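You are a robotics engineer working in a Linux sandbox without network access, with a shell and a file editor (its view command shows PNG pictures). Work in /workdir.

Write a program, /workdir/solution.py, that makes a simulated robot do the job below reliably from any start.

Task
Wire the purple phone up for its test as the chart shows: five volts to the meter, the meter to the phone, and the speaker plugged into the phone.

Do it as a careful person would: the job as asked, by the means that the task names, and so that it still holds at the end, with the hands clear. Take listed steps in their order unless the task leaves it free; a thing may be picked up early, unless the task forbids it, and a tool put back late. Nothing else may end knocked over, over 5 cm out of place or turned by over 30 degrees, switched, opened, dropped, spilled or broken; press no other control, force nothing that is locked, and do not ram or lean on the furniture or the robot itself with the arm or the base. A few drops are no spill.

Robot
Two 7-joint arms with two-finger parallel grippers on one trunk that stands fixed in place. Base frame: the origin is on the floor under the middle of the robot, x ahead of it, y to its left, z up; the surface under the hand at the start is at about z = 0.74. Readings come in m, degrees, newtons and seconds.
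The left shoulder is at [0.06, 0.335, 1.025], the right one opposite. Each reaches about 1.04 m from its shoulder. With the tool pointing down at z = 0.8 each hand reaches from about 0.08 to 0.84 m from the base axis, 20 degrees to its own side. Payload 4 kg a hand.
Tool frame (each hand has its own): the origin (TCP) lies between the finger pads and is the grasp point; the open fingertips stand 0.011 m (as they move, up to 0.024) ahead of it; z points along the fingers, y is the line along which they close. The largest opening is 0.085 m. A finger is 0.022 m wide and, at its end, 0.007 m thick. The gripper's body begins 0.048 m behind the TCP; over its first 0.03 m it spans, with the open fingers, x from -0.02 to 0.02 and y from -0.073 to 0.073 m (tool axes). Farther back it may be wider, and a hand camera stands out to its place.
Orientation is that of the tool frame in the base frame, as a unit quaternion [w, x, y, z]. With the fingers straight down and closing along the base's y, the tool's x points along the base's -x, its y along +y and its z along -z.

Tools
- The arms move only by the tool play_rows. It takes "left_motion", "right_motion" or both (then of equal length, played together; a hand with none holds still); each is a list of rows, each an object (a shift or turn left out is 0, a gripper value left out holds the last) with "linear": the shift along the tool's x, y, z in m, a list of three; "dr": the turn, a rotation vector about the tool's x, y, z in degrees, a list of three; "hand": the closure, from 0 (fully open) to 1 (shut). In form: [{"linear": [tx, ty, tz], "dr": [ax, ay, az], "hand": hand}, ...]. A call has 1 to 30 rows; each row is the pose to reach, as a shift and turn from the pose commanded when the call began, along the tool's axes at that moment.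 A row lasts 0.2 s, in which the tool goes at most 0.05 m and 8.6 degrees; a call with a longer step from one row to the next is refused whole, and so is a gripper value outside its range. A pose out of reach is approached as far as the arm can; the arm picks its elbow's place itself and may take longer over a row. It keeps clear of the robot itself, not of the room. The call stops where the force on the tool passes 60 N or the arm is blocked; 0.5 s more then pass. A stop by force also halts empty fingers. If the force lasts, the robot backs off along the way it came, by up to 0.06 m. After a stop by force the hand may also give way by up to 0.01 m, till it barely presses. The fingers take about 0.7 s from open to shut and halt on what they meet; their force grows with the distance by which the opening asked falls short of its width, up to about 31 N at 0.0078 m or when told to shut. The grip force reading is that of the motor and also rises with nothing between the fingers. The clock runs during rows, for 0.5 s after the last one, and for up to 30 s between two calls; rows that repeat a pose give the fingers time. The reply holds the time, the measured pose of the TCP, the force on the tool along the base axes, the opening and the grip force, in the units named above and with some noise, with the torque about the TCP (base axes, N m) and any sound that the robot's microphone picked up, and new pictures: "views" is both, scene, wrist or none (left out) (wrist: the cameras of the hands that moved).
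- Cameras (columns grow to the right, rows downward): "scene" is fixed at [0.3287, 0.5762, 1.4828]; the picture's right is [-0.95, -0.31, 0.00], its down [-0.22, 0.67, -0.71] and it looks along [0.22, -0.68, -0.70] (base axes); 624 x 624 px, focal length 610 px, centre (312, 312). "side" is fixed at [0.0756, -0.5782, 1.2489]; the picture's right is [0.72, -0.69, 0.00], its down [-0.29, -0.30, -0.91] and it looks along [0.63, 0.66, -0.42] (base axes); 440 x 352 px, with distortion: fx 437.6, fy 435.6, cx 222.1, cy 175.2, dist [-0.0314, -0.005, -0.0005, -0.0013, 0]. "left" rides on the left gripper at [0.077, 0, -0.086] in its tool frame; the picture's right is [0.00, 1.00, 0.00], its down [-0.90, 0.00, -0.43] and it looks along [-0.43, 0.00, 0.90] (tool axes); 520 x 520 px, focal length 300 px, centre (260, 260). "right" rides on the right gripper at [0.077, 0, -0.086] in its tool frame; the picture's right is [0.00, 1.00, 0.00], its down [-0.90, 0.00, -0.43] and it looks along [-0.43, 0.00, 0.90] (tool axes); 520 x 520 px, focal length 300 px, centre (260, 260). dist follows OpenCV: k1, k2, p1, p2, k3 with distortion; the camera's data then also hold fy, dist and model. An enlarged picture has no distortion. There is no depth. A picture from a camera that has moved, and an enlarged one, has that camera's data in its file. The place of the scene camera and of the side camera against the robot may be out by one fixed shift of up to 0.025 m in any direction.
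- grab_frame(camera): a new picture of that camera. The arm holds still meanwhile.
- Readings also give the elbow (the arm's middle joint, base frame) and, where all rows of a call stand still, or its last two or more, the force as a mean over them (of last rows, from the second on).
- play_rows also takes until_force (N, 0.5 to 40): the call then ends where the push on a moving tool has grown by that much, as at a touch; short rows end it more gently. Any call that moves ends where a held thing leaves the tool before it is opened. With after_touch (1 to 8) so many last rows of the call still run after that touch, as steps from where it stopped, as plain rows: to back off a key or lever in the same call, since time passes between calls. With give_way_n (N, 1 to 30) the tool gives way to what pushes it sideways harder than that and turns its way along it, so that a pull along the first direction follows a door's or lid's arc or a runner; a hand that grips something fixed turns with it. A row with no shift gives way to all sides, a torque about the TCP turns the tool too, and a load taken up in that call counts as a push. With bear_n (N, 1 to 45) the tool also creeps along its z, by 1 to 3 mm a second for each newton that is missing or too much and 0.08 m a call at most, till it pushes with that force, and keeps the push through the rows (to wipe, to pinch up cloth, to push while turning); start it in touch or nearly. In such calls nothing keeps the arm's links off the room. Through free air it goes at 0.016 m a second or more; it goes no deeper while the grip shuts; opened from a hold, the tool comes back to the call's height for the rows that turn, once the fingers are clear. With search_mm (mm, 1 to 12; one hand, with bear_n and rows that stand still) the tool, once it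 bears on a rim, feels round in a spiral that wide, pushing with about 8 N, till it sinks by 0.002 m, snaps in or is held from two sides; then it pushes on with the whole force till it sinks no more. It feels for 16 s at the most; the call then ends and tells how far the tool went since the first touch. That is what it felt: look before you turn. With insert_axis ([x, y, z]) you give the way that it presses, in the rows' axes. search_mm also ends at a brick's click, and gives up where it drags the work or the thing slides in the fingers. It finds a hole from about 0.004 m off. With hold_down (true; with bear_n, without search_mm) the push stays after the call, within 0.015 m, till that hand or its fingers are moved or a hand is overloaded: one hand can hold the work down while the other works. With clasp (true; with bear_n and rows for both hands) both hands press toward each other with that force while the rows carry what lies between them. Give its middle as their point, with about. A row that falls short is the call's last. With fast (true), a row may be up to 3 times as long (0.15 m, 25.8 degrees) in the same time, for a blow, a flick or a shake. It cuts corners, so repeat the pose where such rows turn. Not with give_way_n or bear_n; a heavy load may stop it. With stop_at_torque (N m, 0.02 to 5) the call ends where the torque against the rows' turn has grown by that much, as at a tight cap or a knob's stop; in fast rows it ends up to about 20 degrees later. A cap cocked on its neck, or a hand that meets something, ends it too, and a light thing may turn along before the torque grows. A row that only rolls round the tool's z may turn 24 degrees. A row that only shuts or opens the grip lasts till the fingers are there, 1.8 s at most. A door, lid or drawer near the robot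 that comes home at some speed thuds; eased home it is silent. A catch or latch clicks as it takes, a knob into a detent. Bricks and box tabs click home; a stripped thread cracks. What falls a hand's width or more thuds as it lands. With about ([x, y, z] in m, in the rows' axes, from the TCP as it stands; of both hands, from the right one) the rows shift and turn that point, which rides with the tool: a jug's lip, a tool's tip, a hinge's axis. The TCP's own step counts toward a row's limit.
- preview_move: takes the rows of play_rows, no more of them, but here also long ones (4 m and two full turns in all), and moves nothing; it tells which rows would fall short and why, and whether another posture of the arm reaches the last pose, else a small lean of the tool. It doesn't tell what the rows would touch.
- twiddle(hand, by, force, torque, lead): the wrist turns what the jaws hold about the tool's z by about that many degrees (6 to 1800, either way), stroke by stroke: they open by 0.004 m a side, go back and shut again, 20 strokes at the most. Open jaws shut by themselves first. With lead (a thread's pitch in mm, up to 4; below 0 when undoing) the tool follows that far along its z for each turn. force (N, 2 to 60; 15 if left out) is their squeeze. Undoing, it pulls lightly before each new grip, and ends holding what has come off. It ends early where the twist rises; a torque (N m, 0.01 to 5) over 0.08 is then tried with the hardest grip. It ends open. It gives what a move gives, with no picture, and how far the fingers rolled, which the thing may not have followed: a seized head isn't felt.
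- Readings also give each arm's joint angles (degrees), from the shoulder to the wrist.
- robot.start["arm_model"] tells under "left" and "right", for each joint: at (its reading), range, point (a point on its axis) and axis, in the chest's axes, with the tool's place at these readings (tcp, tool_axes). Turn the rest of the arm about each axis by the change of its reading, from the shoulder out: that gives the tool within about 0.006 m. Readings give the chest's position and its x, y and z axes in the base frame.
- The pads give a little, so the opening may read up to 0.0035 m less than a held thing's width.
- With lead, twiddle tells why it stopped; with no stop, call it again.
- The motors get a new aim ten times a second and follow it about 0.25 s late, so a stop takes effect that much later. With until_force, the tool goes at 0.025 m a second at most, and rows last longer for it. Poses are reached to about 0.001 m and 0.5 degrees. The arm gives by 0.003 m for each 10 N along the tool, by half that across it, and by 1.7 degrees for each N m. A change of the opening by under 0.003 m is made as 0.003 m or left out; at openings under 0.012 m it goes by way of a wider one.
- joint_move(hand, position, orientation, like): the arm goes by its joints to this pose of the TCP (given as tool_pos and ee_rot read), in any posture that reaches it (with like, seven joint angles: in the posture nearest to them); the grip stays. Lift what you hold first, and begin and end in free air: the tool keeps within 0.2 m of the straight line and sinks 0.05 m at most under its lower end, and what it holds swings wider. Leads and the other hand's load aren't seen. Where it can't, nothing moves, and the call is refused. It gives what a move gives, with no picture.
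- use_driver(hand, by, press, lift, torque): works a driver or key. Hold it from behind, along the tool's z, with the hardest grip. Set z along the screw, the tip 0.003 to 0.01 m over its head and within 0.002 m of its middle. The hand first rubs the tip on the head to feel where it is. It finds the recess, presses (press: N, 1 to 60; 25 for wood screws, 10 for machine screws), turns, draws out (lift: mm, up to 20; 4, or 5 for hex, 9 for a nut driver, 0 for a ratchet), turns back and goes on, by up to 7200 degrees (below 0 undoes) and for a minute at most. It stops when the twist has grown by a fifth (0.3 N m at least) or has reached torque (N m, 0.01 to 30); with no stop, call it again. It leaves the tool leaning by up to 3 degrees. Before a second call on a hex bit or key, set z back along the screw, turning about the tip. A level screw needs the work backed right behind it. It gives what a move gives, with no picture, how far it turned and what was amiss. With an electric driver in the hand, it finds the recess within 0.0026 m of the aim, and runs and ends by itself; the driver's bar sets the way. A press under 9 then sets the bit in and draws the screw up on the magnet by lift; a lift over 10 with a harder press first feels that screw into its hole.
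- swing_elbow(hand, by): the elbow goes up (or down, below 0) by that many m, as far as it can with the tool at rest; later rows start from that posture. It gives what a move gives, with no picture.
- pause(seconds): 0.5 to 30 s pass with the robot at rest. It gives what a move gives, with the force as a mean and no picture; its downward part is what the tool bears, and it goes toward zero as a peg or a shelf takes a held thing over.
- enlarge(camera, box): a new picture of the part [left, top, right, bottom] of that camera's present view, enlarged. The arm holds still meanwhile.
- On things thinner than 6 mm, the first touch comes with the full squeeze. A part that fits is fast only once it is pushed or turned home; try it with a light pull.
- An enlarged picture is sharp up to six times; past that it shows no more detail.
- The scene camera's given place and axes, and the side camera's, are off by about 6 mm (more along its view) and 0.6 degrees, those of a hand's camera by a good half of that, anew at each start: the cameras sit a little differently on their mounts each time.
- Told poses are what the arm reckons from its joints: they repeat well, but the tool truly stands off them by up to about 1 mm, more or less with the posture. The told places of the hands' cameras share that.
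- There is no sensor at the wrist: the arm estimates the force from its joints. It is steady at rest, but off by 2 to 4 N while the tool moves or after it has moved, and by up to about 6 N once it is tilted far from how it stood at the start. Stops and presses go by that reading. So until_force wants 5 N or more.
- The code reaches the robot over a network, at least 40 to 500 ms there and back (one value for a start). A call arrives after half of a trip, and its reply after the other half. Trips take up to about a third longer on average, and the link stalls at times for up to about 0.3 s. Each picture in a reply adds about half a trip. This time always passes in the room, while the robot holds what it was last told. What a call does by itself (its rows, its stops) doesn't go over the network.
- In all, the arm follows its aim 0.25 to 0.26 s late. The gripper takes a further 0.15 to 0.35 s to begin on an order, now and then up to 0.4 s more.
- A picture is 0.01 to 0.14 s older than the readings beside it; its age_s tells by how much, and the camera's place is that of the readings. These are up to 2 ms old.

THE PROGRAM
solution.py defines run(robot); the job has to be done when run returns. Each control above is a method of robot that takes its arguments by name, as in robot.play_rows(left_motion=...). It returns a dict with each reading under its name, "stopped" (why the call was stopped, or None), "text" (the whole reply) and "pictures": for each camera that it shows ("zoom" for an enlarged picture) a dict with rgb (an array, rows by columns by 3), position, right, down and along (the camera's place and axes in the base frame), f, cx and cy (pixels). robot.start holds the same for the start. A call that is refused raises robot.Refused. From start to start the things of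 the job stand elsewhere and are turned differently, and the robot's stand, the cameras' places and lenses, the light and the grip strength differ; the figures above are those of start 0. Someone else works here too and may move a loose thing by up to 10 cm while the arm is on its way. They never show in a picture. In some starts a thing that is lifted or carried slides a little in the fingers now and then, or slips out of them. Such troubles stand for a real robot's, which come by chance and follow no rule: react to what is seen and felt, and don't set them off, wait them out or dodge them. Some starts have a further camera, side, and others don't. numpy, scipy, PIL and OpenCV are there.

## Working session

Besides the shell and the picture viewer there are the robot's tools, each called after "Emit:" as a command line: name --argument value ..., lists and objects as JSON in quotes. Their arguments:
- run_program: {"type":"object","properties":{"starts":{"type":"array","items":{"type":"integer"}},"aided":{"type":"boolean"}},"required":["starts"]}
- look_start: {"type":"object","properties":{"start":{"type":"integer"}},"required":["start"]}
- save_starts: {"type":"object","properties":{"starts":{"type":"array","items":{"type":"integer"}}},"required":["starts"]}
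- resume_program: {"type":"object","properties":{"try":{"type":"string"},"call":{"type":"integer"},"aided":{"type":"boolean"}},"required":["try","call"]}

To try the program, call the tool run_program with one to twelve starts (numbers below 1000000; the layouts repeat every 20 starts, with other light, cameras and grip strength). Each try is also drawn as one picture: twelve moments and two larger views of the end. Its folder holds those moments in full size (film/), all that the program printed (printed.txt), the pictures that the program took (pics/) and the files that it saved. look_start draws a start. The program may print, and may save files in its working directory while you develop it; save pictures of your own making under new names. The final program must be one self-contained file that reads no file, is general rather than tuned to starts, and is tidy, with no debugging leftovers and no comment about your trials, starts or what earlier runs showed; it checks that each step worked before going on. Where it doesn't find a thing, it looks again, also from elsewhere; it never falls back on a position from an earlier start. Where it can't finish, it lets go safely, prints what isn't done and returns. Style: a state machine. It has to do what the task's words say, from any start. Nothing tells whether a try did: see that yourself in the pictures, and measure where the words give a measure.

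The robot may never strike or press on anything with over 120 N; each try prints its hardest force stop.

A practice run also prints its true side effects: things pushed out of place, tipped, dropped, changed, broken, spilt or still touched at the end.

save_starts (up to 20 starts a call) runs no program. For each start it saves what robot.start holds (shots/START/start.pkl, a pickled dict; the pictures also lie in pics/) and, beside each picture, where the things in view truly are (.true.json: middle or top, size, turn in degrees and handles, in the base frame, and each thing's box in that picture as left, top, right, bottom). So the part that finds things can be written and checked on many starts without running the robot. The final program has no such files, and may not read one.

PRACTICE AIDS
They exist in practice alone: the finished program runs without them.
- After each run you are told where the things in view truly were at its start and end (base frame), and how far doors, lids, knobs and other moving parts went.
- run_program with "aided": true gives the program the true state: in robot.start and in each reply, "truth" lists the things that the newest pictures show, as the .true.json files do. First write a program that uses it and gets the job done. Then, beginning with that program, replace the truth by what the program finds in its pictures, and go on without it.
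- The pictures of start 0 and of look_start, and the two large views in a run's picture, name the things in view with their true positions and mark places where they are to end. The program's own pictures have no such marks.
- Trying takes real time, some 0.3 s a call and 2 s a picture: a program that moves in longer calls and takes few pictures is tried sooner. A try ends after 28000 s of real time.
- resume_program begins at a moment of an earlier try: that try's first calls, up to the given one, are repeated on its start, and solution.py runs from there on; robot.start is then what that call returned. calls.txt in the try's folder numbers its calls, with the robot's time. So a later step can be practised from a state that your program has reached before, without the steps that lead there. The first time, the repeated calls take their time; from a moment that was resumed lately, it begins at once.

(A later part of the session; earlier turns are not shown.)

View /workdir/v/scene0.png

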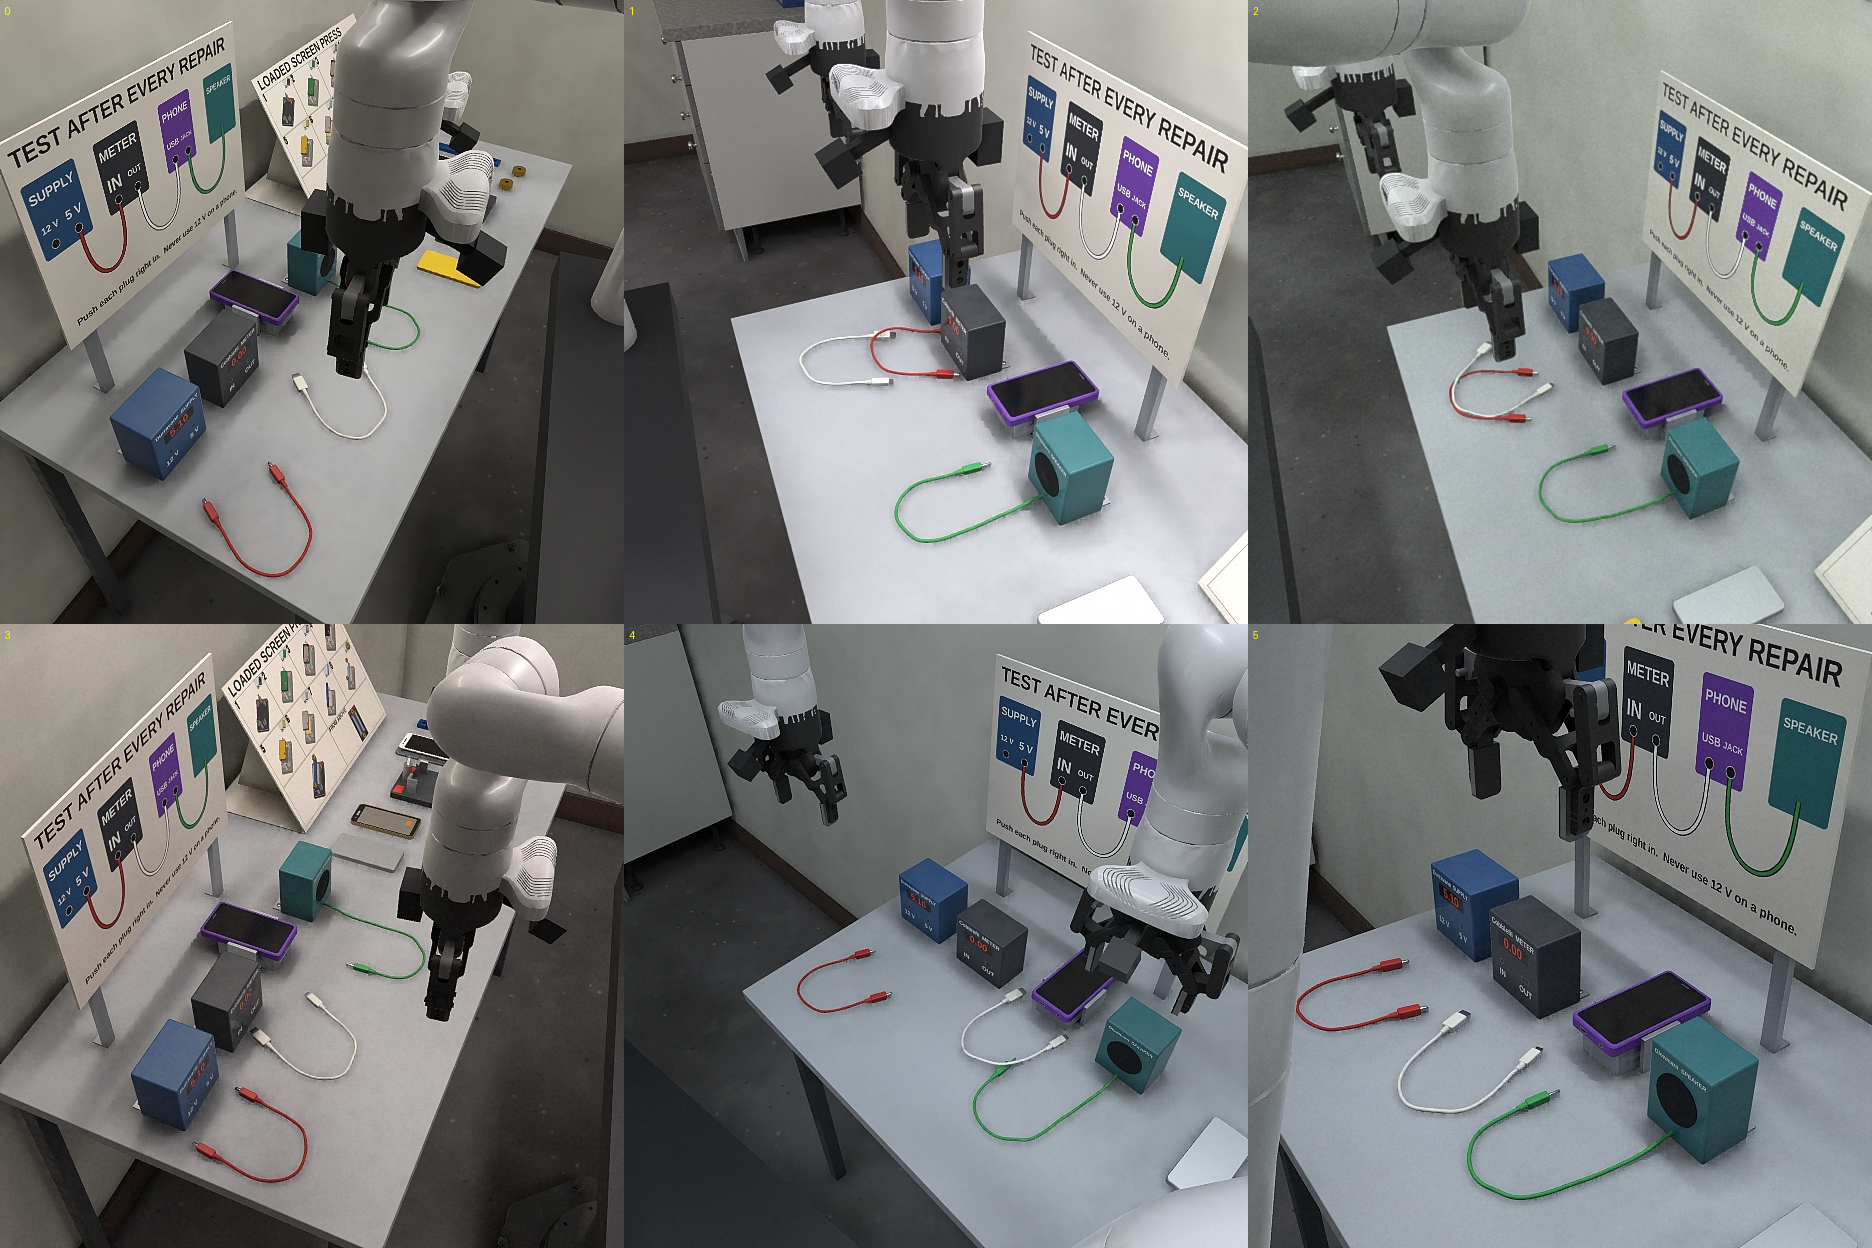

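View /workdir/v/scene1.png

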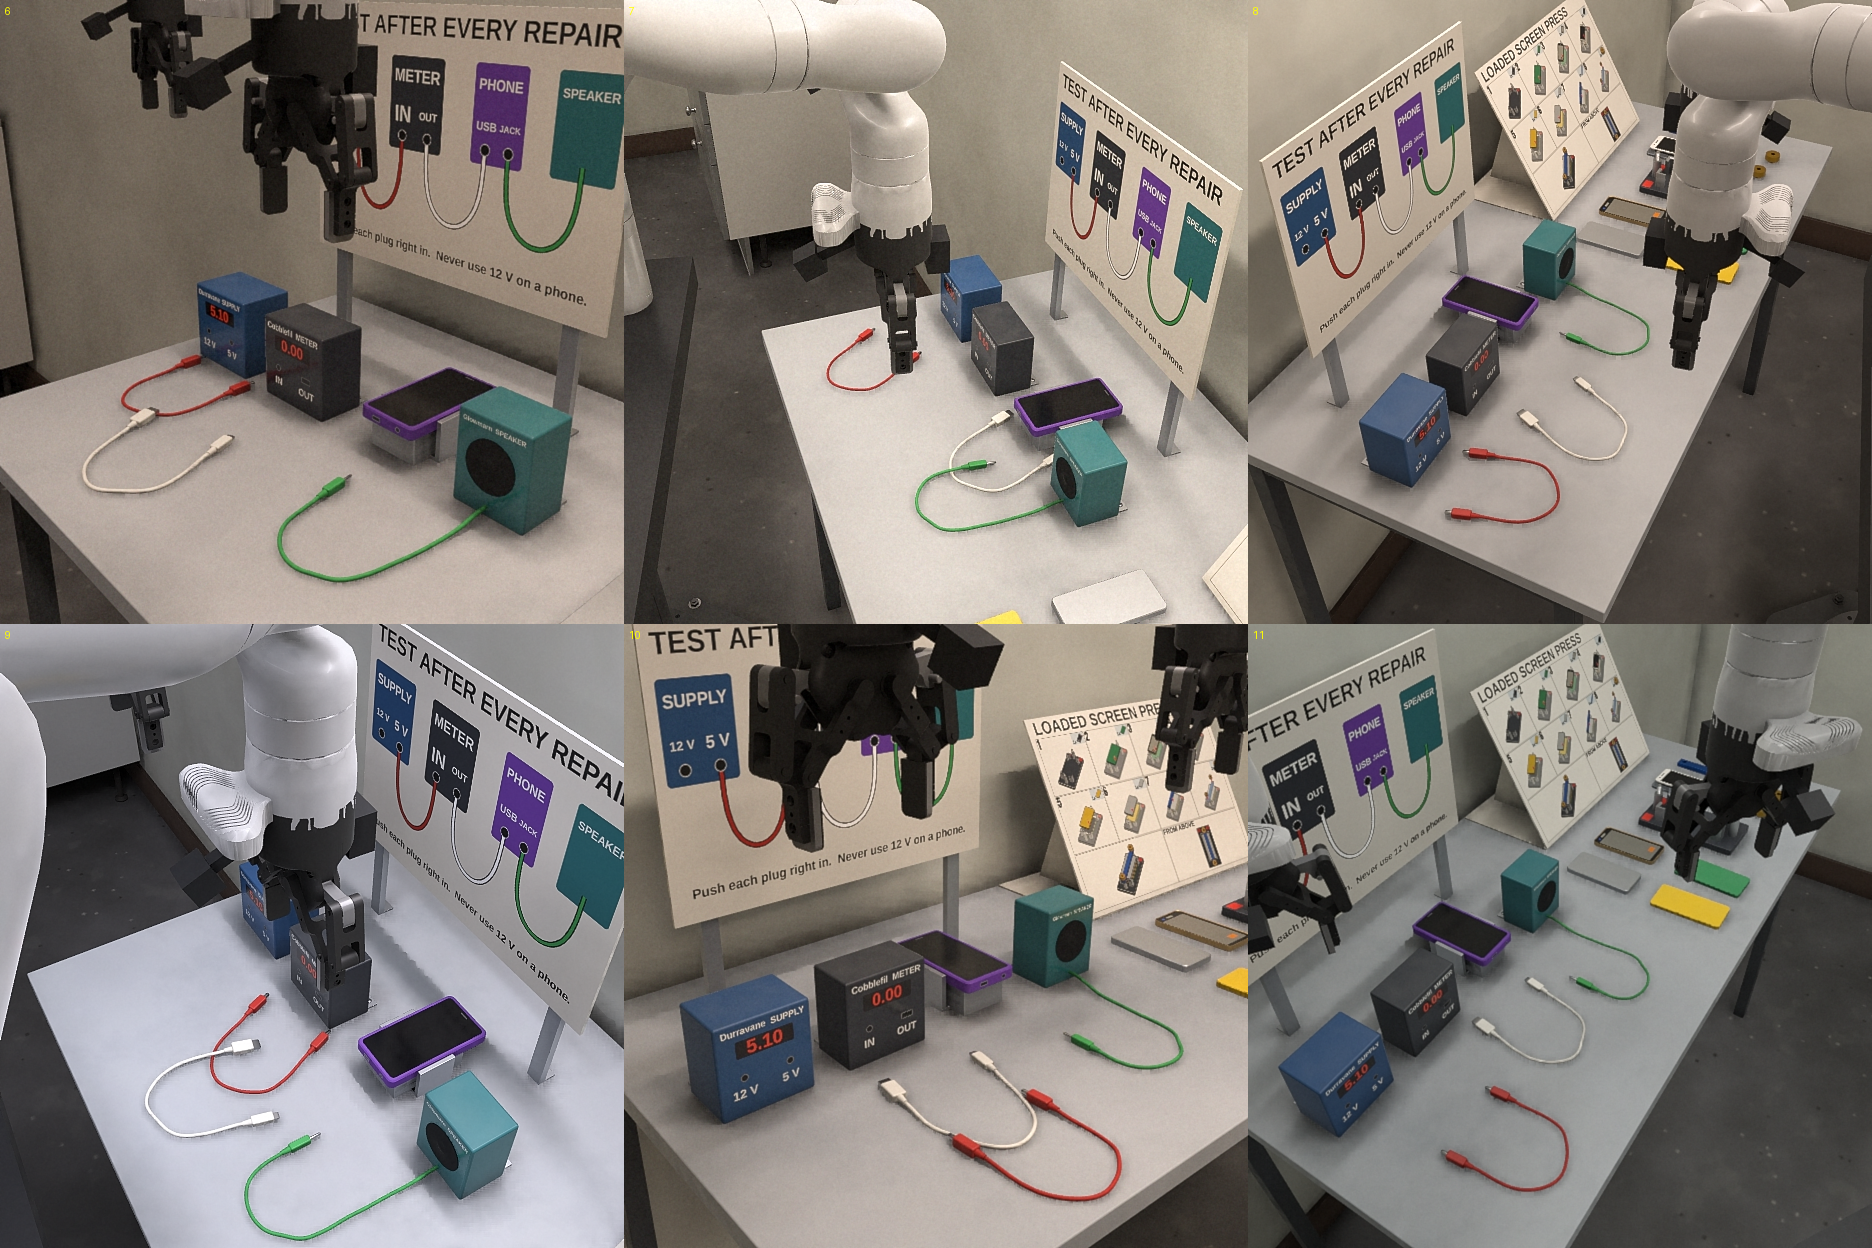

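View /workdir/v/scene2.png

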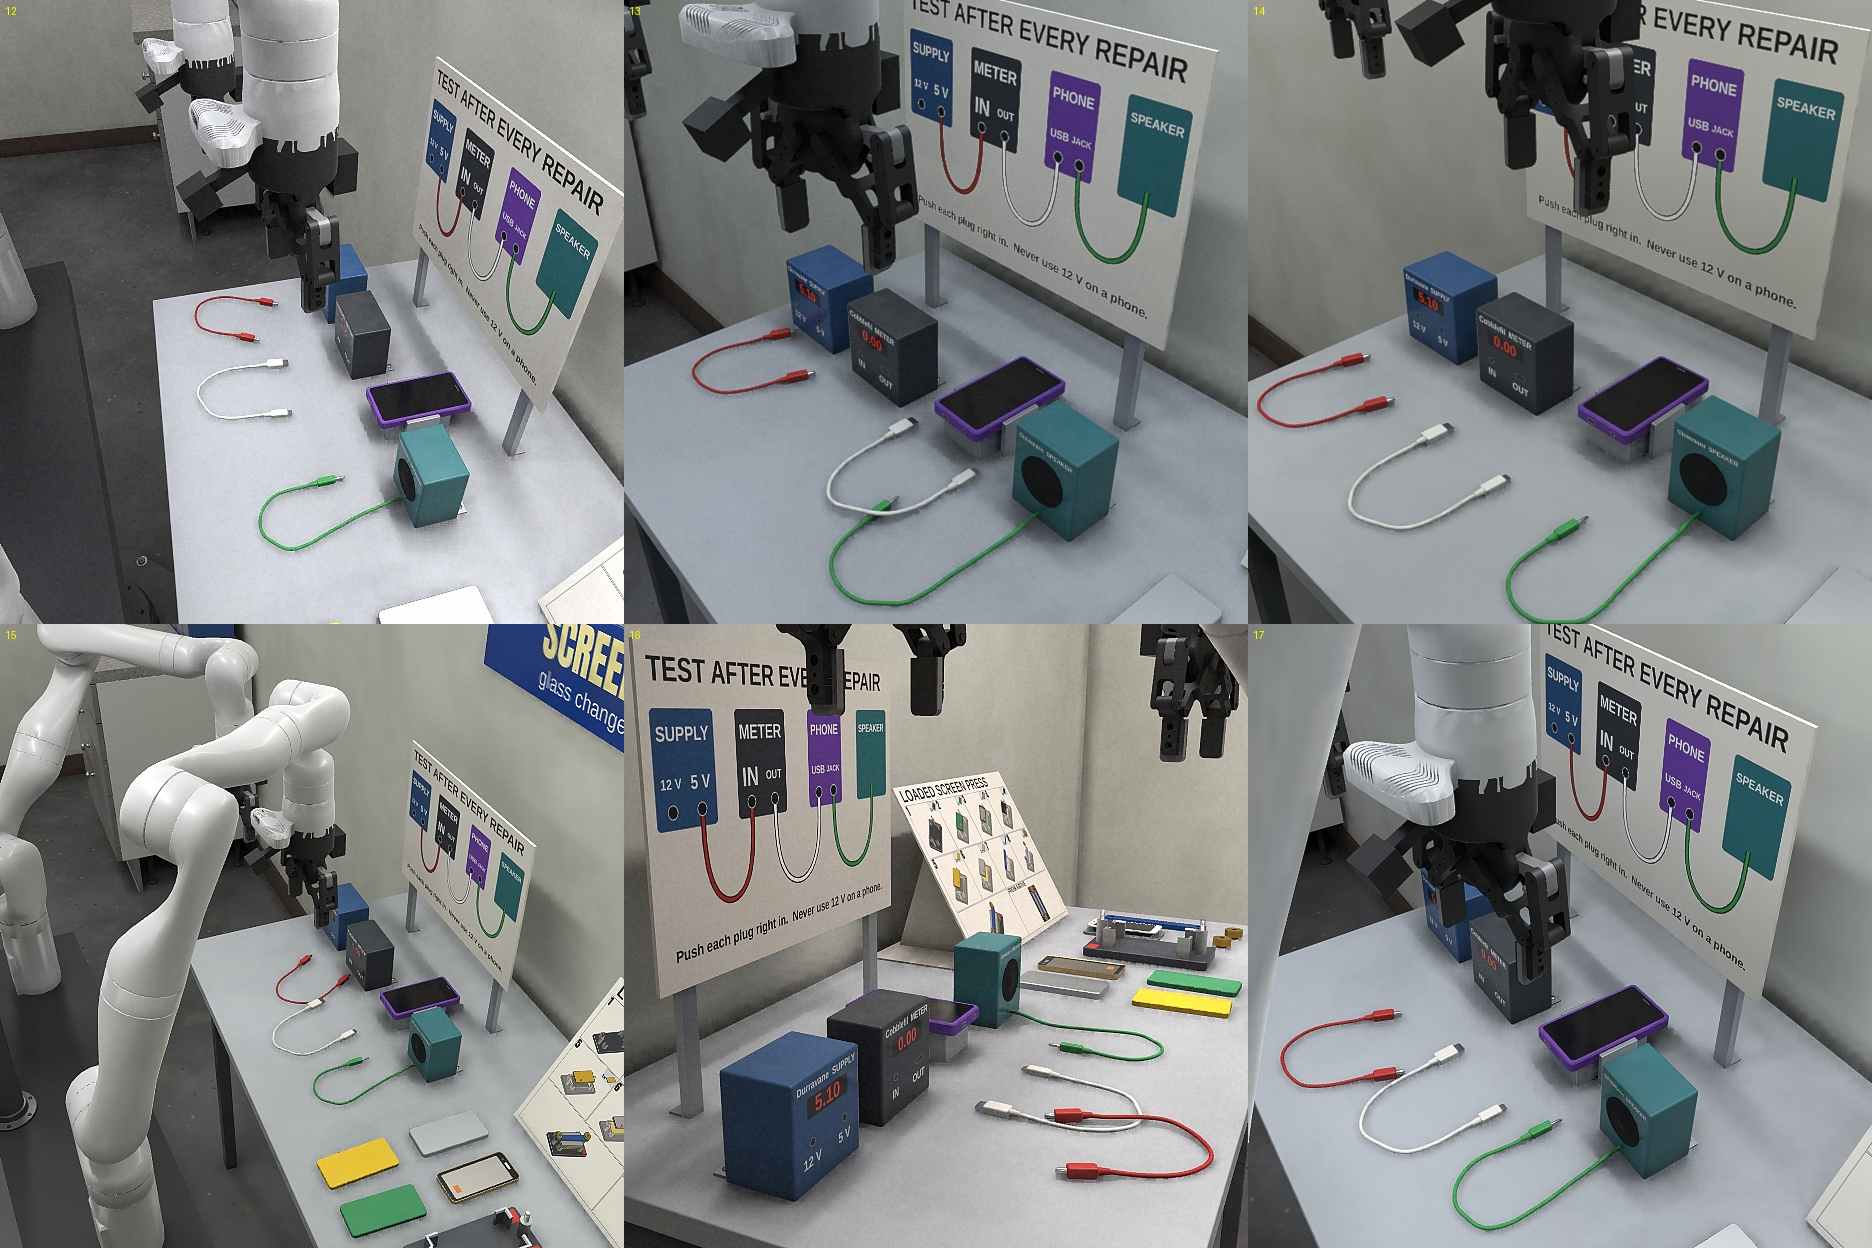

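```bash
cd /workdir; python3 -c "
import pickle, numpy as np, json
from PIL import Image, ImageDraw
for i in range(20):
    th={}
    for c in ['scene','left','right','side']:
        for t in json.load(open(f'shots/{i}/pics/000_{c}.true.json'))['things']:
            th[(t['name'],tuple(t['centre']))]=t
    print('---',i)
    for (n,c),t in sorted(th.items()):
        if 'plug' in n: print('  ',n,c,t['yaw'],t['tilt'],t['size'],t['foot_top_z'])
        elif n=='green lead': print('  ',n,t['corners'])
        elif 'lead' not in n: print('     ',n,c,t.get('yaw'))
for g in range(2):
  W=Image.new('RGB',(520*4,520*3))
  for j,i in enumerate(range(g*6,min(20,g*6+6))):
    s=pickle.load(open(f'shots/{i}/start.pkl','rb'))
    for k,c in enumerate(['left','right']):
      im=Image.fromarray(s['pictures'][c]['rgb']).rotate(180); ImageDraw.Draw(im).text((5,5),str(i)+c,fill=(255,255,0))
      W.paste(im,(((j%2)*2+k)*520,(j//2)*520))
  W.save(f'v/wrist{g}.png')
"
```

```text
--- 0
   green jack plug (0.478, -0.103, 0.745) -94.0 90 [0.01, 0.01, 0.05] [0.74, 0.749]
   green lead [[0.381, -0.146, 0.742], [0.565, -0.218, 0.752], [0.565, -0.218, 0.752], [0.436, -0.1, 0.743]]
   narrow white plug (0.454, -0.049, 0.744) -138.0 90 [0.012, 0.008, 0.042] [0.74, 0.748]
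   red barrel plug (0.511, 0.179, 0.745) -128.0 90 [0.011, 0.011, 0.046] [0.74, 0.751]
   red barrel plug (0.572, 0.259, 0.745) -128.0 90 [0.011, 0.011, 0.046] [0.74, 0.751]
      silver pressure plate (0.518, -0.367, 0.745) -101.0
   wide white plug (0.533, 0.02, 0.744) -138.0 90 [0.016, 0.009, 0.045] [0.74, 0.749]
      yellow foam pad (0.355, -0.336, 0.744) -99.0
--- 1
   green jack plug (0.499, -0.117, 0.745) -94.0 90 [0.01, 0.01, 0.05] [0.74, 0.749]
   green lead [[0.394, -0.127, 0.742], [0.397, -0.186, 0.742], [0.558, -0.192, 0.752], [0.558, -0.192, 0.752]]
   narrow white plug (0.434, 0.079, 0.744) -109.0 90 [0.012, 0.008, 0.042] [0.74, 0.748]
   red barrel plug (0.53, 0.056, 0.745) -115.0 90 [0.011, 0.011, 0.046] [0.74, 0.751]
   red barrel plug (0.572, 0.147, 0.745) -115.0 90 [0.011, 0.011, 0.046] [0.74, 0.751]
      silver pressure plate (0.541, -0.347, 0.745) -89.0
   wide white plug (0.471, 0.177, 0.744) -109.0 90 [0.016, 0.009, 0.045] [0.74, 0.749]
      yellow foam pad (0.376, -0.349, 0.744) -87.0
--- 2
   green jack plug (0.605, -0.096, 0.745) -97.0 90 [0.01, 0.01, 0.05] [0.74, 0.749]
   green lead [[0.502, -0.17, 0.742], [0.657, -0.208, 0.752], [0.582, -0.093, 0.745], [0.513, -0.099, 0.742]]
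   narrow white plug (0.579, 0.049, 0.744) -75.0 90 [0.012, 0.008, 0.042] [0.74, 0.748]
   red barrel plug (0.517, 0.011, 0.745) -118.0 90 [0.011, 0.011, 0.046] [0.74, 0.751]
   red barrel plug (0.568, 0.098, 0.745) -122.0 90 [0.011, 0.011, 0.046] [0.74, 0.751]
      silver pressure plate (0.63, -0.361, 0.745) -93.0
   wide white plug (0.525, 0.181, 0.745) -54.0 88 [0.016, 0.009, 0.045] [0.74, 0.75]
      yellow foam pad (0.465, -0.352, 0.744) -91.0
--- 3
   green jack plug (0.555, -0.095, 0.745) -96.0 90 [0.01, 0.01, 0.05] [0.74, 0.749]
   green lead [[0.461, -0.139, 0.742], [0.647, -0.211, 0.752], [0.647, -0.211, 0.752], [0.508, -0.09, 0.743]]
   narrow white plug (0.606, -0.012, 0.744) -122.0 90 [0.012, 0.008, 0.042] [0.74, 0.748]
   red barrel plug (0.652, 0.173, 0.745) -106.0 90 [0.011, 0.011, 0.046] [0.74, 0.751]
   red barrel plug (0.678, 0.27, 0.745) -106.0 90 [0.011, 0.011, 0.046] [0.74, 0.751]
   wide white plug (0.663, 0.076, 0.744) -122.0 90 [0.016, 0.009, 0.045] [0.74, 0.749]
      yellow foam pad (0.442, -0.337, 0.744) -97.0
--- 4
      gold phone body (0.497, -0.532, 0.744) -97.0
   green jack plug (0.467, -0.152, 0.745) -101.0 90 [0.01, 0.01, 0.05] [0.74, 0.749]
   green lead [[0.374, -0.189, 0.742], [0.552, -0.287, 0.752], [0.552, -0.287, 0.752], [0.426, -0.145, 0.743]]
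      green rubber bed (0.334, -0.507, 0.744) -100.0
   narrow white plug (0.552, -0.19, 0.744) -109.0 90 [0.012, 0.008, 0.042] [0.74, 0.748]
   red barrel plug (0.454, 0.077, 0.745) -122.0 90 [0.011, 0.011, 0.046] [0.74, 0.751]
   red barrel plug (0.508, 0.162, 0.745) -123.0 90 [0.011, 0.011, 0.046] [0.74, 0.751]
      silver pressure plate (0.511, -0.438, 0.745) -98.0
   wide white plug (0.587, -0.091, 0.744) -109.0 90 [0.016, 0.009, 0.045] [0.74, 0.749]
      yellow foam pad (0.347, -0.413, 0.744) -96.0
--- 5
   green jack plug (0.507, -0.048, 0.745) -101.0 90 [0.01, 0.01, 0.05] [0.74, 0.749]
   green lead [[0.401, -0.08, 0.742], [0.534, -0.168, 0.746], [0.566, -0.173, 0.752], [0.485, -0.044, 0.745]]
   narrow white plug (0.541, 0.006, 0.744) -77.0 90 [0.012, 0.008, 0.042] [0.74, 0.748]
   red barrel plug (0.492, 0.159, 0.745) -112.0 90 [0.011, 0.011, 0.046] [0.74, 0.751]
   red barrel plug (0.528, 0.252, 0.745) -112.0 90 [0.011, 0.011, 0.046] [0.74, 0.751]
      silver pressure plate (0.529, -0.325, 0.745) -97.0
   wide white plug (0.519, 0.109, 0.744) -77.0 90 [0.016, 0.009, 0.045] [0.74, 0.749]
      yellow foam pad (0.366, -0.305, 0.744) -95.0
--- 6
   green jack plug (0.508, -0.052, 0.745) -74.0 90 [0.01, 0.01, 0.05] [0.74, 0.749]
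   green lead [[0.415, -0.12, 0.742], [0.508, -0.169, 0.742], [0.598, -0.161, 0.752], [0.486, -0.058, 0.745]]
      green rubber bed (0.45, -0.434, 0.744) -84.0
   narrow white plug (0.451, 0.076, 0.744) -63.0 90 [0.012, 0.008, 0.042] [0.74, 0.748]
   red barrel plug (0.511, 0.275, 0.745) -81.0 90 [0.011, 0.011, 0.046] [0.74, 0.751]
   red barrel plug (0.527, 0.176, 0.745) -80.0 90 [0.011, 0.011, 0.046] [0.74, 0.751]
      silver pressure plate (0.6, -0.317, 0.745) -82.0
   wide white plug (0.403, 0.171, 0.745) -64.0 92 [0.016, 0.009, 0.045] [0.74, 0.751]
      yellow foam pad (0.437, -0.34, 0.744) -80.0
--- 7
   green jack plug (0.597, -0.151, 0.745) -84.0 87 [0.01, 0.01, 0.05] [0.739, 0.751]
   green lead [[0.527, -0.247, 0.742], [0.691, -0.234, 0.752], [0.691, -0.234, 0.752], [0.514, -0.177, 0.744]]
      green rubber bed (0.561, -0.516, 0.744) -80.0
   narrow white plug (0.696, -0.156, 0.744) -60.0 90 [0.012, 0.008, 0.042] [0.74, 0.748]
   red barrel plug (0.467, 0.164, 0.745) -47.0 90 [0.011, 0.011, 0.046] [0.74, 0.751]
   red barrel plug (0.535, 0.09, 0.745) -47.0 90 [0.011, 0.011, 0.046] [0.74, 0.751]
      silver pressure plate (0.704, -0.39, 0.745) -78.0
   wide white plug (0.645, -0.065, 0.744) -60.0 90 [0.016, 0.009, 0.045] [0.74, 0.749]
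      yellow foam pad (0.542, -0.423, 0.744) -76.0
--- 8
   green jack plug (0.617, -0.099, 0.745) -106.0 90 [0.01, 0.01, 0.05] [0.74, 0.749]
   green lead [[0.51, -0.162, 0.742], [0.66, -0.22, 0.752], [0.594, -0.092, 0.745], [0.53, -0.089, 0.742]]
   narrow white plug (0.574, -0.005, 0.744) -123.0 90 [0.012, 0.008, 0.042] [0.74, 0.748]
   red barrel plug (0.669, 0.26, 0.745) -83.0 90 [0.011, 0.011, 0.046] [0.74, 0.751]
   red barrel plug (0.681, 0.16, 0.745) -83.0 90 [0.011, 0.011, 0.046] [0.74, 0.751]
      silver pressure plate (0.612, -0.369, 0.745) -101.0
   wide white plug (0.632, 0.083, 0.744) -123.0 90 [0.016, 0.009, 0.045] [0.74, 0.749]
      yellow foam pad (0.45, -0.338, 0.744) -99.0
--- 9
   green jack plug (0.447, -0.104, 0.745) -88.0 90 [0.01, 0.01, 0.05] [0.74, 0.749]
   green lead [[0.364, -0.163, 0.742], [0.56, -0.203, 0.752], [0.56, -0.203, 0.752], [0.4, -0.107, 0.743]]
   narrow white plug (0.421, -0.055, 0.744) -103.0 90 [0.012, 0.008, 0.042] [0.74, 0.748]
   red barrel plug (0.491, 0.1, 0.745) -66.0 90 [0.011, 0.011, 0.046] [0.74, 0.751]
   red barrel plug (0.532, 0.009, 0.745) -66.0 90 [0.011, 0.011, 0.046] [0.74, 0.751]
      silver pressure plate (0.546, -0.358, 0.745) -88.0
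   wide white plug (0.445, 0.047, 0.745) -102.0 87 [0.016, 0.009, 0.045] [0.739, 0.751]
      yellow foam pad (0.382, -0.364, 0.744) -86.0
--- 10
   green jack plug (0.527, -0.09, 0.745) -97.0 90 [0.01, 0.01, 0.05] [0.74, 0.749]
   green lead [[0.436, -0.132, 0.742], [0.624, -0.209, 0.752], [0.624, -0.209, 0.752], [0.48, -0.086, 0.743]]
      green rubber bed (0.408, -0.432, 0.744) -100.0
   narrow white plug (0.579, 0.009, 0.744) -105.0 90 [0.012, 0.008, 0.042] [0.74, 0.748]
   red barrel plug (0.494, 0.028, 0.745) -93.0 90 [0.011, 0.011, 0.046] [0.74, 0.751]
   red barrel plug (0.5, 0.127, 0.745) -93.0 90 [0.011, 0.011, 0.046] [0.74, 0.751]
      silver pressure plate (0.584, -0.36, 0.745) -98.0
   wide white plug (0.608, 0.11, 0.744) -105.0 90 [0.016, 0.009, 0.045] [0.74, 0.749]
      yellow foam pad (0.421, -0.338, 0.744) -96.0
--- 11
   green jack plug (0.598, -0.133, 0.745) -57.0 90 [0.01, 0.01, 0.05] [0.74, 0.749]
   green lead [[0.56, -0.222, 0.742], [0.749, -0.142, 0.752], [0.749, -0.142, 0.752], [0.556, -0.163, 0.743]]
   narrow white plug (0.623, -0.068, 0.744) -65.0 90 [0.012, 0.008, 0.042] [0.74, 0.748]
   red barrel plug (0.409, 0.127, 0.745) -52.0 90 [0.011, 0.011, 0.046] [0.74, 0.751]
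   red barrel plug (0.471, 0.048, 0.745) -52.0 90 [0.011, 0.011, 0.046] [0.74, 0.751]
   wide white plug (0.58, 0.028, 0.744) -65.0 90 [0.016, 0.009, 0.045] [0.74, 0.749]
--- 12
   green jack plug (0.447, -0.218, 0.745) -98.0 90 [0.01, 0.01, 0.05] [0.74, 0.749]
   green lead [[0.353, -0.224, 0.742], [0.361, -0.285, 0.742], [0.526, -0.285, 0.752], [0.526, -0.285, 0.752]]
   narrow white plug (0.426, -0.082, 0.744) -107.0 90 [0.012, 0.008, 0.042] [0.74, 0.748]
   red barrel plug (0.436, 0.095, 0.745) -129.0 90 [0.011, 0.011, 0.046] [0.74, 0.751]
   red barrel plug (0.499, 0.173, 0.745) -129.0 90 [0.011, 0.011, 0.046] [0.74, 0.751]
      silver pressure plate (0.484, -0.435, 0.745) -98.0
   wide white plug (0.458, 0.018, 0.744) -107.0 90 [0.016, 0.009, 0.045] [0.74, 0.749]
      yellow foam pad (0.321, -0.411, 0.744) -96.0
--- 13
   green jack plug (0.501, -0.089, 0.745) -91.0 90 [0.01, 0.01, 0.05] [0.74, 0.749]
   green lead [[0.411, -0.138, 0.742], [0.6, -0.209, 0.752], [0.6, -0.209, 0.752], [0.478, -0.089, 0.745]]
   narrow white plug (0.589, -0.119, 0.744) -95.0 90 [0.012, 0.008, 0.042] [0.74, 0.748]
   red barrel plug (0.58, 0.146, 0.745) -115.0 90 [0.011, 0.011, 0.046] [0.74, 0.751]
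   red barrel plug (0.622, 0.237, 0.745) -115.0 90 [0.011, 0.011, 0.046] [0.74, 0.751]
      silver pressure plate (0.564, -0.361, 0.745) -96.0
   wide white plug (0.6, -0.014, 0.744) -95.0 90 [0.016, 0.009, 0.045] [0.74, 0.749]
      yellow foam pad (0.4, -0.343, 0.744) -94.0
--- 14
   green jack plug (0.485, -0.07, 0.745) -82.0 90 [0.01, 0.01, 0.05] [0.74, 0.749]
   green lead [[0.408, -0.097, 0.742], [0.417, -0.151, 0.742], [0.599, -0.122, 0.752], [0.599, -0.122, 0.752]]
   narrow white plug (0.451, 0.02, 0.744) -80.0 90 [0.012, 0.008, 0.042] [0.74, 0.748]
   red barrel plug (0.398, 0.205, 0.745) -94.0 90 [0.011, 0.011, 0.046] [0.74, 0.751]
   red barrel plug (0.406, 0.305, 0.745) -94.0 90 [0.011, 0.011, 0.046] [0.74, 0.751]
      silver pressure plate (0.617, -0.277, 0.745) -76.0
   wide white plug (0.434, 0.123, 0.744) -80.0 90 [0.016, 0.009, 0.045] [0.74, 0.749]
      yellow foam pad (0.457, -0.316, 0.744) -74.0
--- 15
   green jack plug (0.531, -0.155, 0.745) -94.0 90 [0.01, 0.01, 0.05] [0.74, 0.749]
   green lead [[0.441, -0.166, 0.742], [0.451, -0.226, 0.742], [0.62, -0.215, 0.752], [0.62, -0.215, 0.752]]
   narrow white plug (0.547, -0.087, 0.744) -80.0 90 [0.012, 0.008, 0.042] [0.74, 0.748]
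   red barrel plug (0.573, 0.148, 0.745) -65.0 90 [0.011, 0.011, 0.046] [0.74, 0.751]
   red barrel plug (0.615, 0.058, 0.745) -65.0 90 [0.011, 0.011, 0.046] [0.74, 0.751]
   wide white plug (0.53, 0.017, 0.744) -80.0 90 [0.016, 0.009, 0.045] [0.74, 0.749]
      yellow foam pad (0.424, -0.355, 0.744) -93.0
--- 16
   green jack plug (0.498, -0.059, 0.745) -76.0 90 [0.01, 0.01, 0.05] [0.74, 0.749]
   green lead [[0.419, -0.094, 0.742], [0.447, -0.152, 0.742], [0.609, -0.101, 0.752], [0.609, -0.101, 0.752]]
   narrow white plug (0.488, 0.019, 0.744) -80.0 90 [0.012, 0.008, 0.042] [0.74, 0.748]
   red barrel plug (0.352, 0.173, 0.745) -53.0 90 [0.011, 0.011, 0.046] [0.74, 0.751]
   red barrel plug (0.412, 0.093, 0.746) -52.0 88 [0.011, 0.011, 0.046] [0.74, 0.752]
   wide white plug (0.472, 0.122, 0.744) -78.0 90 [0.016, 0.009, 0.045] [0.74, 0.749]
      yellow foam pad (0.464, -0.293, 0.744) -75.0
--- 17
      gold phone body (0.477, -0.462, 0.744) -99.0
   green jack plug (0.502, -0.143, 0.745) -102.0 90 [0.01, 0.01, 0.05] [0.74, 0.749]
   green lead [[0.393, -0.134, 0.742], [0.384, -0.189, 0.742], [0.541, -0.22, 0.752], [0.48, -0.138, 0.745]]
      green rubber bed (0.314, -0.432, 0.744) -102.0
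   narrow white plug (0.473, -0.088, 0.744) -99.0 90 [0.012, 0.008, 0.042] [0.74, 0.748]
   red barrel plug (0.423, 0.038, 0.745) -121.0 90 [0.011, 0.011, 0.046] [0.74, 0.751]
   red barrel plug (0.476, 0.121, 0.745) -122.0 90 [0.011, 0.011, 0.046] [0.74, 0.751]
      silver pressure plate (0.494, -0.369, 0.745) -100.0
   wide white plug (0.493, 0.015, 0.744) -97.0 90 [0.016, 0.009, 0.045] [0.74, 0.749]
      yellow foam pad (0.332, -0.339, 0.744) -98.0
--- 18
   green jack plug (0.596, -0.163, 0.745) -54.0 90 [0.01, 0.01, 0.05] [0.74, 0.749]
   green lead [[0.543, -0.22, 0.742], [0.582, -0.263, 0.742], [0.723, -0.143, 0.752], [0.723, -0.143, 0.752]]
   narrow white plug (0.546, -0.1, 0.744) -70.0 90 [0.012, 0.008, 0.042] [0.74, 0.748]
   red barrel plug (0.464, 0.175, 0.745) -65.0 90 [0.011, 0.011, 0.046] [0.74, 0.751]
   red barrel plug (0.506, 0.084, 0.745) -65.0 90 [0.011, 0.011, 0.046] [0.74, 0.751]
   wide white plug (0.511, -0.002, 0.744) -70.0 90 [0.016, 0.009, 0.045] [0.74, 0.749]
--- 19
   green jack plug (0.472, -0.085, 0.745) -95.0 90 [0.01, 0.01, 0.05] [0.74, 0.749]
   green lead [[0.401, -0.166, 0.742], [0.571, -0.177, 0.752], [0.571, -0.177, 0.752], [0.395, -0.093, 0.742]]
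      green rubber bed (0.394, -0.433, 0.744) -90.0
   narrow white plug (0.466, 0.08, 0.744) -81.0 90 [0.012, 0.008, 0.042] [0.74, 0.748]
   red barrel plug (0.422, 0.04, 0.745) -104.0 90 [0.011, 0.011, 0.046] [0.74, 0.751]
   red barrel plug (0.452, 0.135, 0.745) -102.0 90 [0.011, 0.011, 0.046] [0.74, 0.751]
      silver pressure plate (0.557, -0.333, 0.745) -88.0
   wide white plug (0.406, 0.204, 0.744) -62.0 90 [0.016, 0.009, 0.045] [0.74, 0.749]
      yellow foam pad (0.392, -0.338, 0.744) -86.0
```

View /workdir/v/wrist0.png

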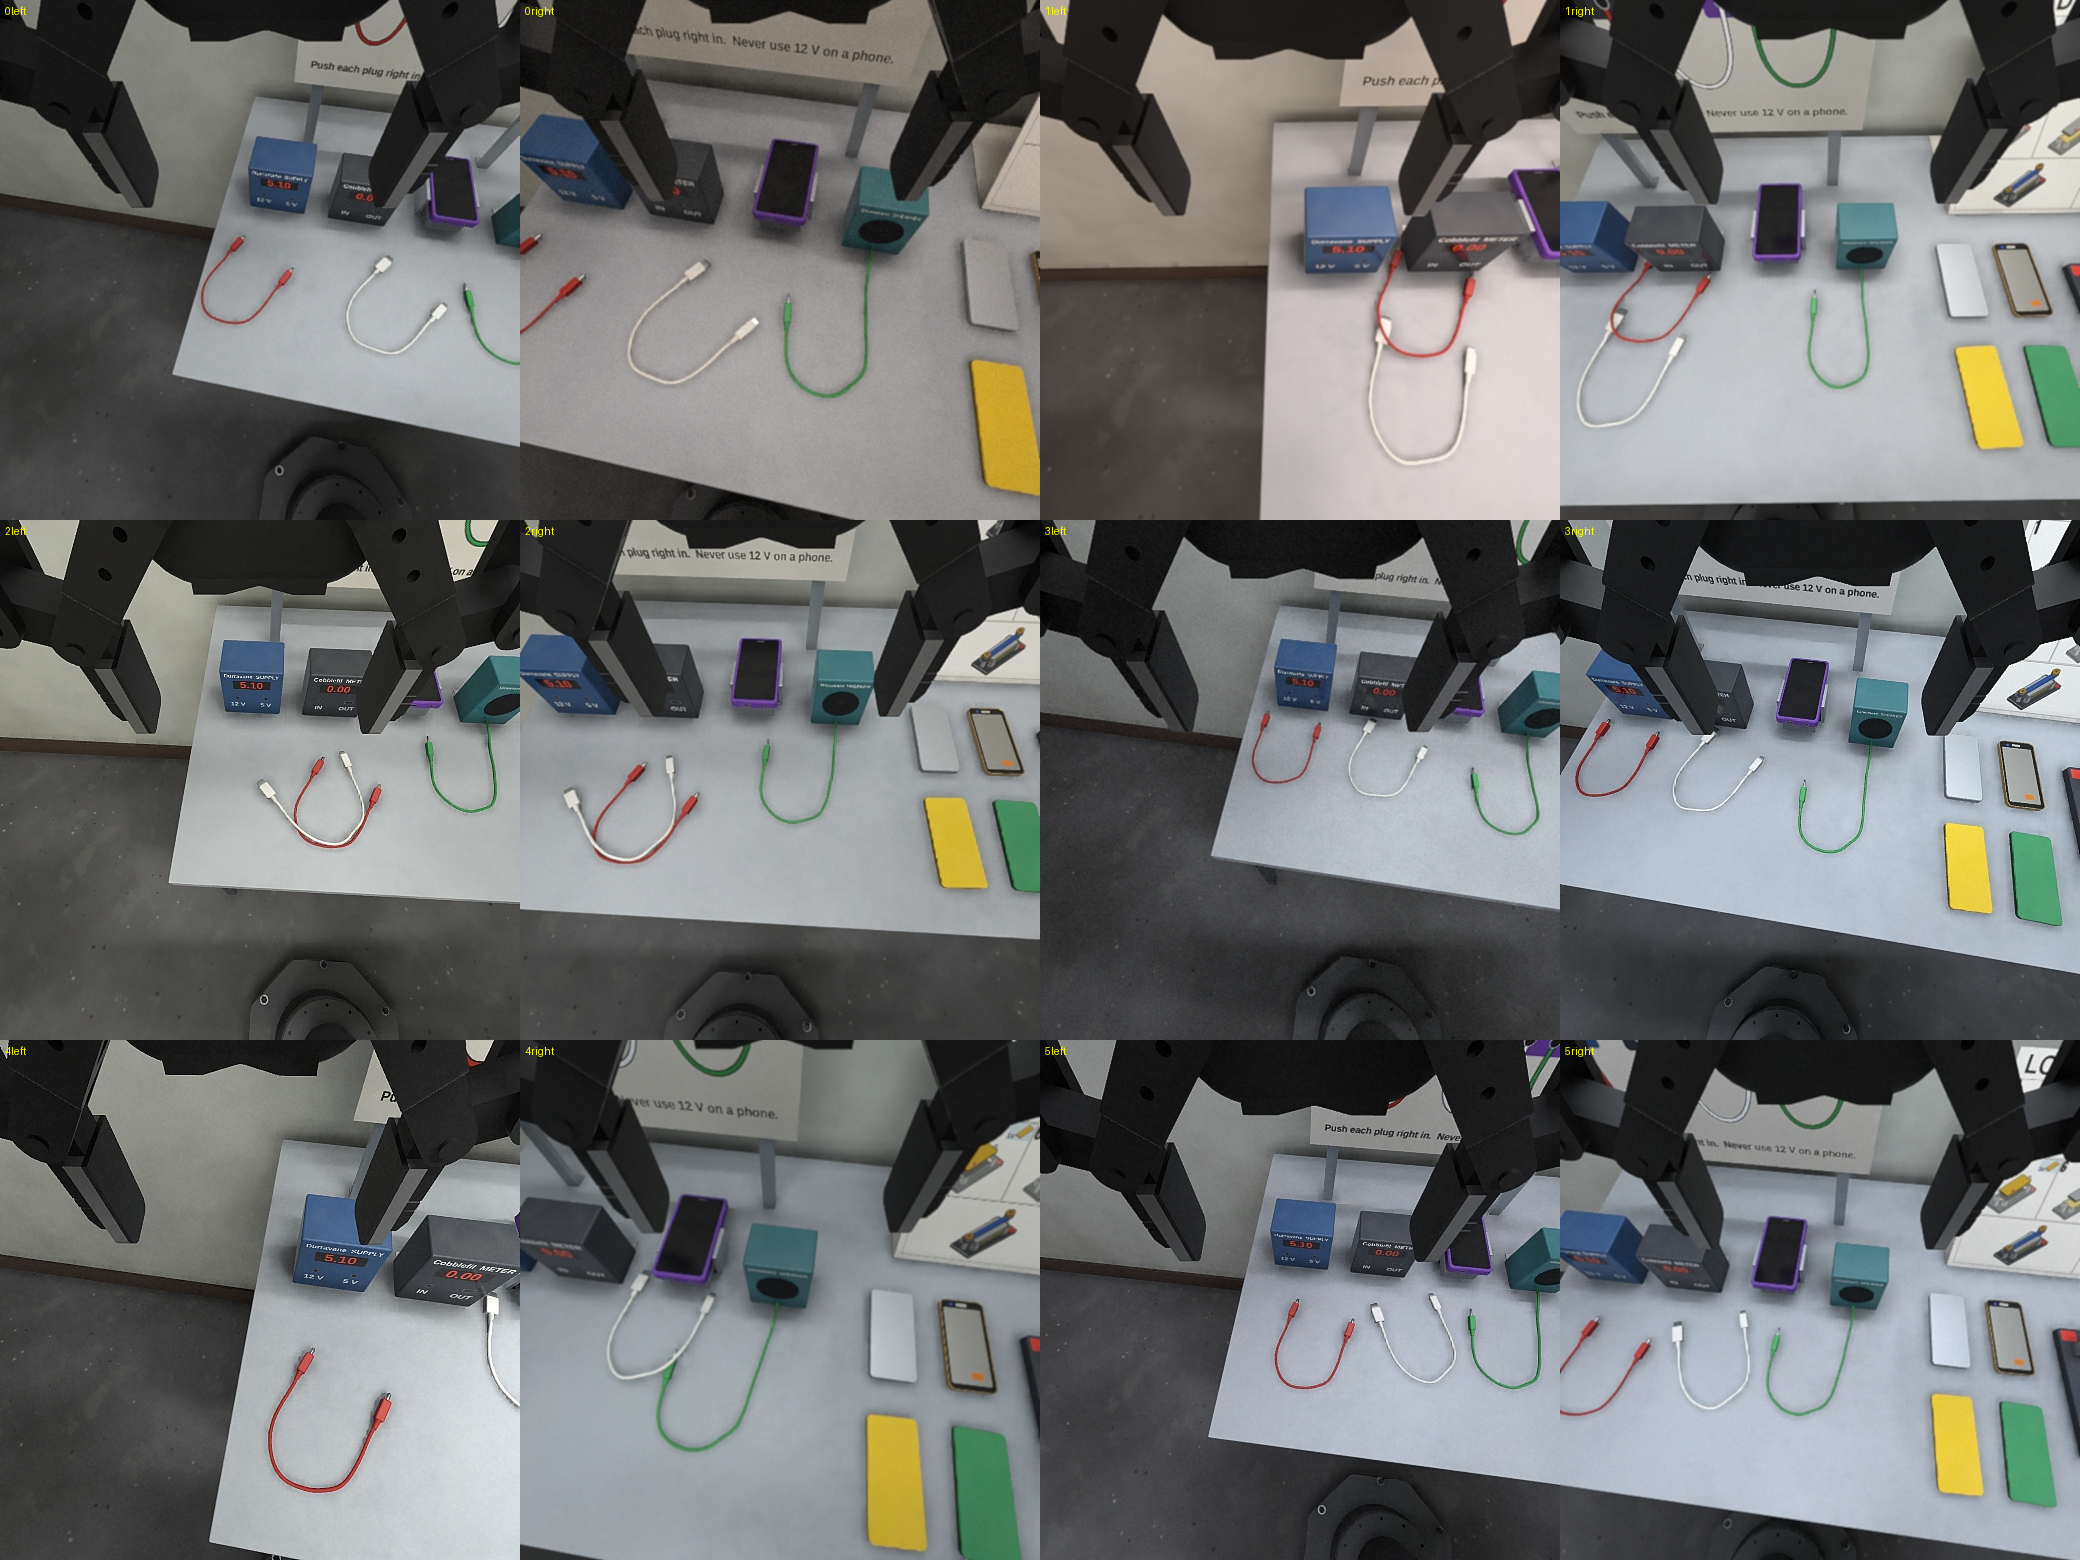

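```bash
cd /workdir; cat > geo.py <<'E'
import numpy as np, json, pickle, cv2
from scipy.spatial.transform import Rotation as Rot
from PIL import Image
def load(path):
    p=json.load(open(path[:-4]+'.json'))
    for k in ('position','right','down','along'): p[k]=np.array(p[k])
    p['rgb']=np.array(Image.open(path).convert('RGB')); return p
def ray(p,u,v):
    d=p['along']+p['right']*(u-p['cx'])/p['f']+p['down']*(v-p['cy'])/p['f']; return d/np.linalg.norm(d)
def onz(p,u,v,z):
    d=ray(p,u,v); return p['position']+d*(z-p['position'][2])/d[2]
def proj(p,X):
    d=np.asarray(X)-p['position']; a=d@p['along']
    return np.stack([p['cx']+p['f']*(d@p['right'])/a,p['cy']+p['f']*(d@p['down'])/a],-1)
def sheet(ims,cols,path,size=None):
    ims=[np.asarray(i) for i in ims]
    if size: ims=[cv2.resize(i,(size,int(size*i.shape[0]/i.shape[1])),interpolation=cv2.INTER_AREA) for i in ims]
    h=max(i.shape[0] for i in ims); w=max(i.shape[1] for i in ims)
    rows=(len(ims)+cols-1)//cols; W=np.zeros((rows*h,cols*w,3),np.uint8)
    for k,i in enumerate(ims):
        if i.ndim==2: i=np.dstack([i]*3)
        W[k//cols*h:k//cols*h+i.shape[0],k%cols*w:k%cols*w+i.shape[1]]=i
    Image.fromarray(W).save(path)
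E
python3 -c "
from geo import *
p=load('shots/0/pics/000_right.png')
for n,(u,v) in dict(met_r=(317,297),sup_r=(408,311),spk_l=(196,266),spk_r=(133,262)).items(): print(n,onz(p,u,v,.74))
print(onz(p,260,296,.785))
p=load('shots/0/pics/000_left.png')
for n,(u,v) in dict(s1=(269,312),s2=(212,307),m1=(192,302),m2=(136,295)).items(): print(n,onz(p,u,v,.74))
"
cat > solution.py <<'E'
import numpy as np, os, sys
from scipy.spatial.transform import Rotation as Rot
def quat2R(q): return Rot.from_quat([q[1],q[2],q[3],q[0]]).as_matrix()
def toolR(yaw,tilt):
    return (Rot.from_euler('z',yaw,degrees=True)*Rot.from_euler('y',180-tilt,degrees=True)).as_matrix()
class B:
    def __init__(s,robot): s.r=robot; s.last=robot.start
    def pose(s,h): return np.array(s.last[h+'_tool_pos']),quat2R(s.last[h+'_ee_rot'])
    def go(s,h,p,R,hand=None,views='none',**k):
        p0,R0=s.pose(h); d=R0.T@(np.array(p)-p0); rv=Rot.from_matrix(R0.T@R).as_rotvec(degrees=True)
        n=int(max(np.linalg.norm(d)/.04,np.linalg.norm(rv)/8,1))+1
        rows=[dict(linear=(d*(i+1)/n).tolist(),dr=(rv*(i+1)/n).tolist()) for i in range(n)]
        if hand is not None:
            for r in rows: r['hand']=hand
        s.last=s.r.play_rows(**{h+'_motion':rows},views=views,**k)
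        p1,R1=s.pose(h); print(h,np.round(p1-p,4),round(Rot.from_matrix(R1.T@R).magnitude()*57.3,2),s.last['stopped'],s.last[h+'_joint angles'])
        return s.last
    def zoom(s,h,X,w):
        p=s.r.grab_frame(camera=h)['pictures'][h]; d=np.array(X)-p['position']; a=d@p['along']
        u,v=p['cx']+p['f']*(d@p['right'])/a,p['cy']+p['f']*(d@p['down'])/a
        u=int(np.clip(u,w/2,520-w/2)); v=int(np.clip(v,w/2,520-w/2))
        r=s.r.enlarge(camera=h,box=[u-w//2,v-w//2,u+w//2,v+w//2])
        print({k:(v.shape if k=='rgb' else v) for k,v in r['pictures']['zoom'].items()}); return r
def run(robot):
    print(os.getcwd(),os.listdir('.'),sys.path)
    b=B(robot); yaw=-11; n=np.array([np.cos(np.radians(yaw)),np.sin(np.radians(yaw)),0])
    b.go('left',[.4,.4,1.1],toolR(0,0))
    for X in ([.585,-.095,.782],[.61,.05,.775],[.635,.17,.775]):
        X=np.array(X)
        r=b.go('right',X-n*.05+[0,0,.08],toolR(yaw,30))
        r=b.go('right',X-n*.05+[0,0,.03],toolR(yaw,30))
        print(r['text'])
        r=b.zoom('right',X,180); print(r['text'])
        b.zoom('right',X,90)
    for X in ([.511,.179,.745],[.533,.02,.744],[.454,-.049,.744],[.478,-.103,.745]):
        X=np.array(X)
        b.go('right',X+[0,0,.07],toolR(-30,0))
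        b.zoom('right',X,130)
    robot.grab_frame(camera='scene')
E
```

```text
met_r [ 0.61512472 -0.00929832  0.74      ]
sup_r [0.64024331 0.13106235 0.74      ]
spk_l [ 0.56354178 -0.18419155  0.74      ]
spk_r [ 0.55722549 -0.27196607  0.74      ]
[ 0.58479866 -0.09387142  0.785     ]
s1 [0.64756899 0.23238316 0.74      ]
s2 [0.63666159 0.12947238 0.74      ]
m1 [0.62595219 0.09445412 0.74      ]
m2 [ 0.61124688 -0.00308123  0.74      ]
```

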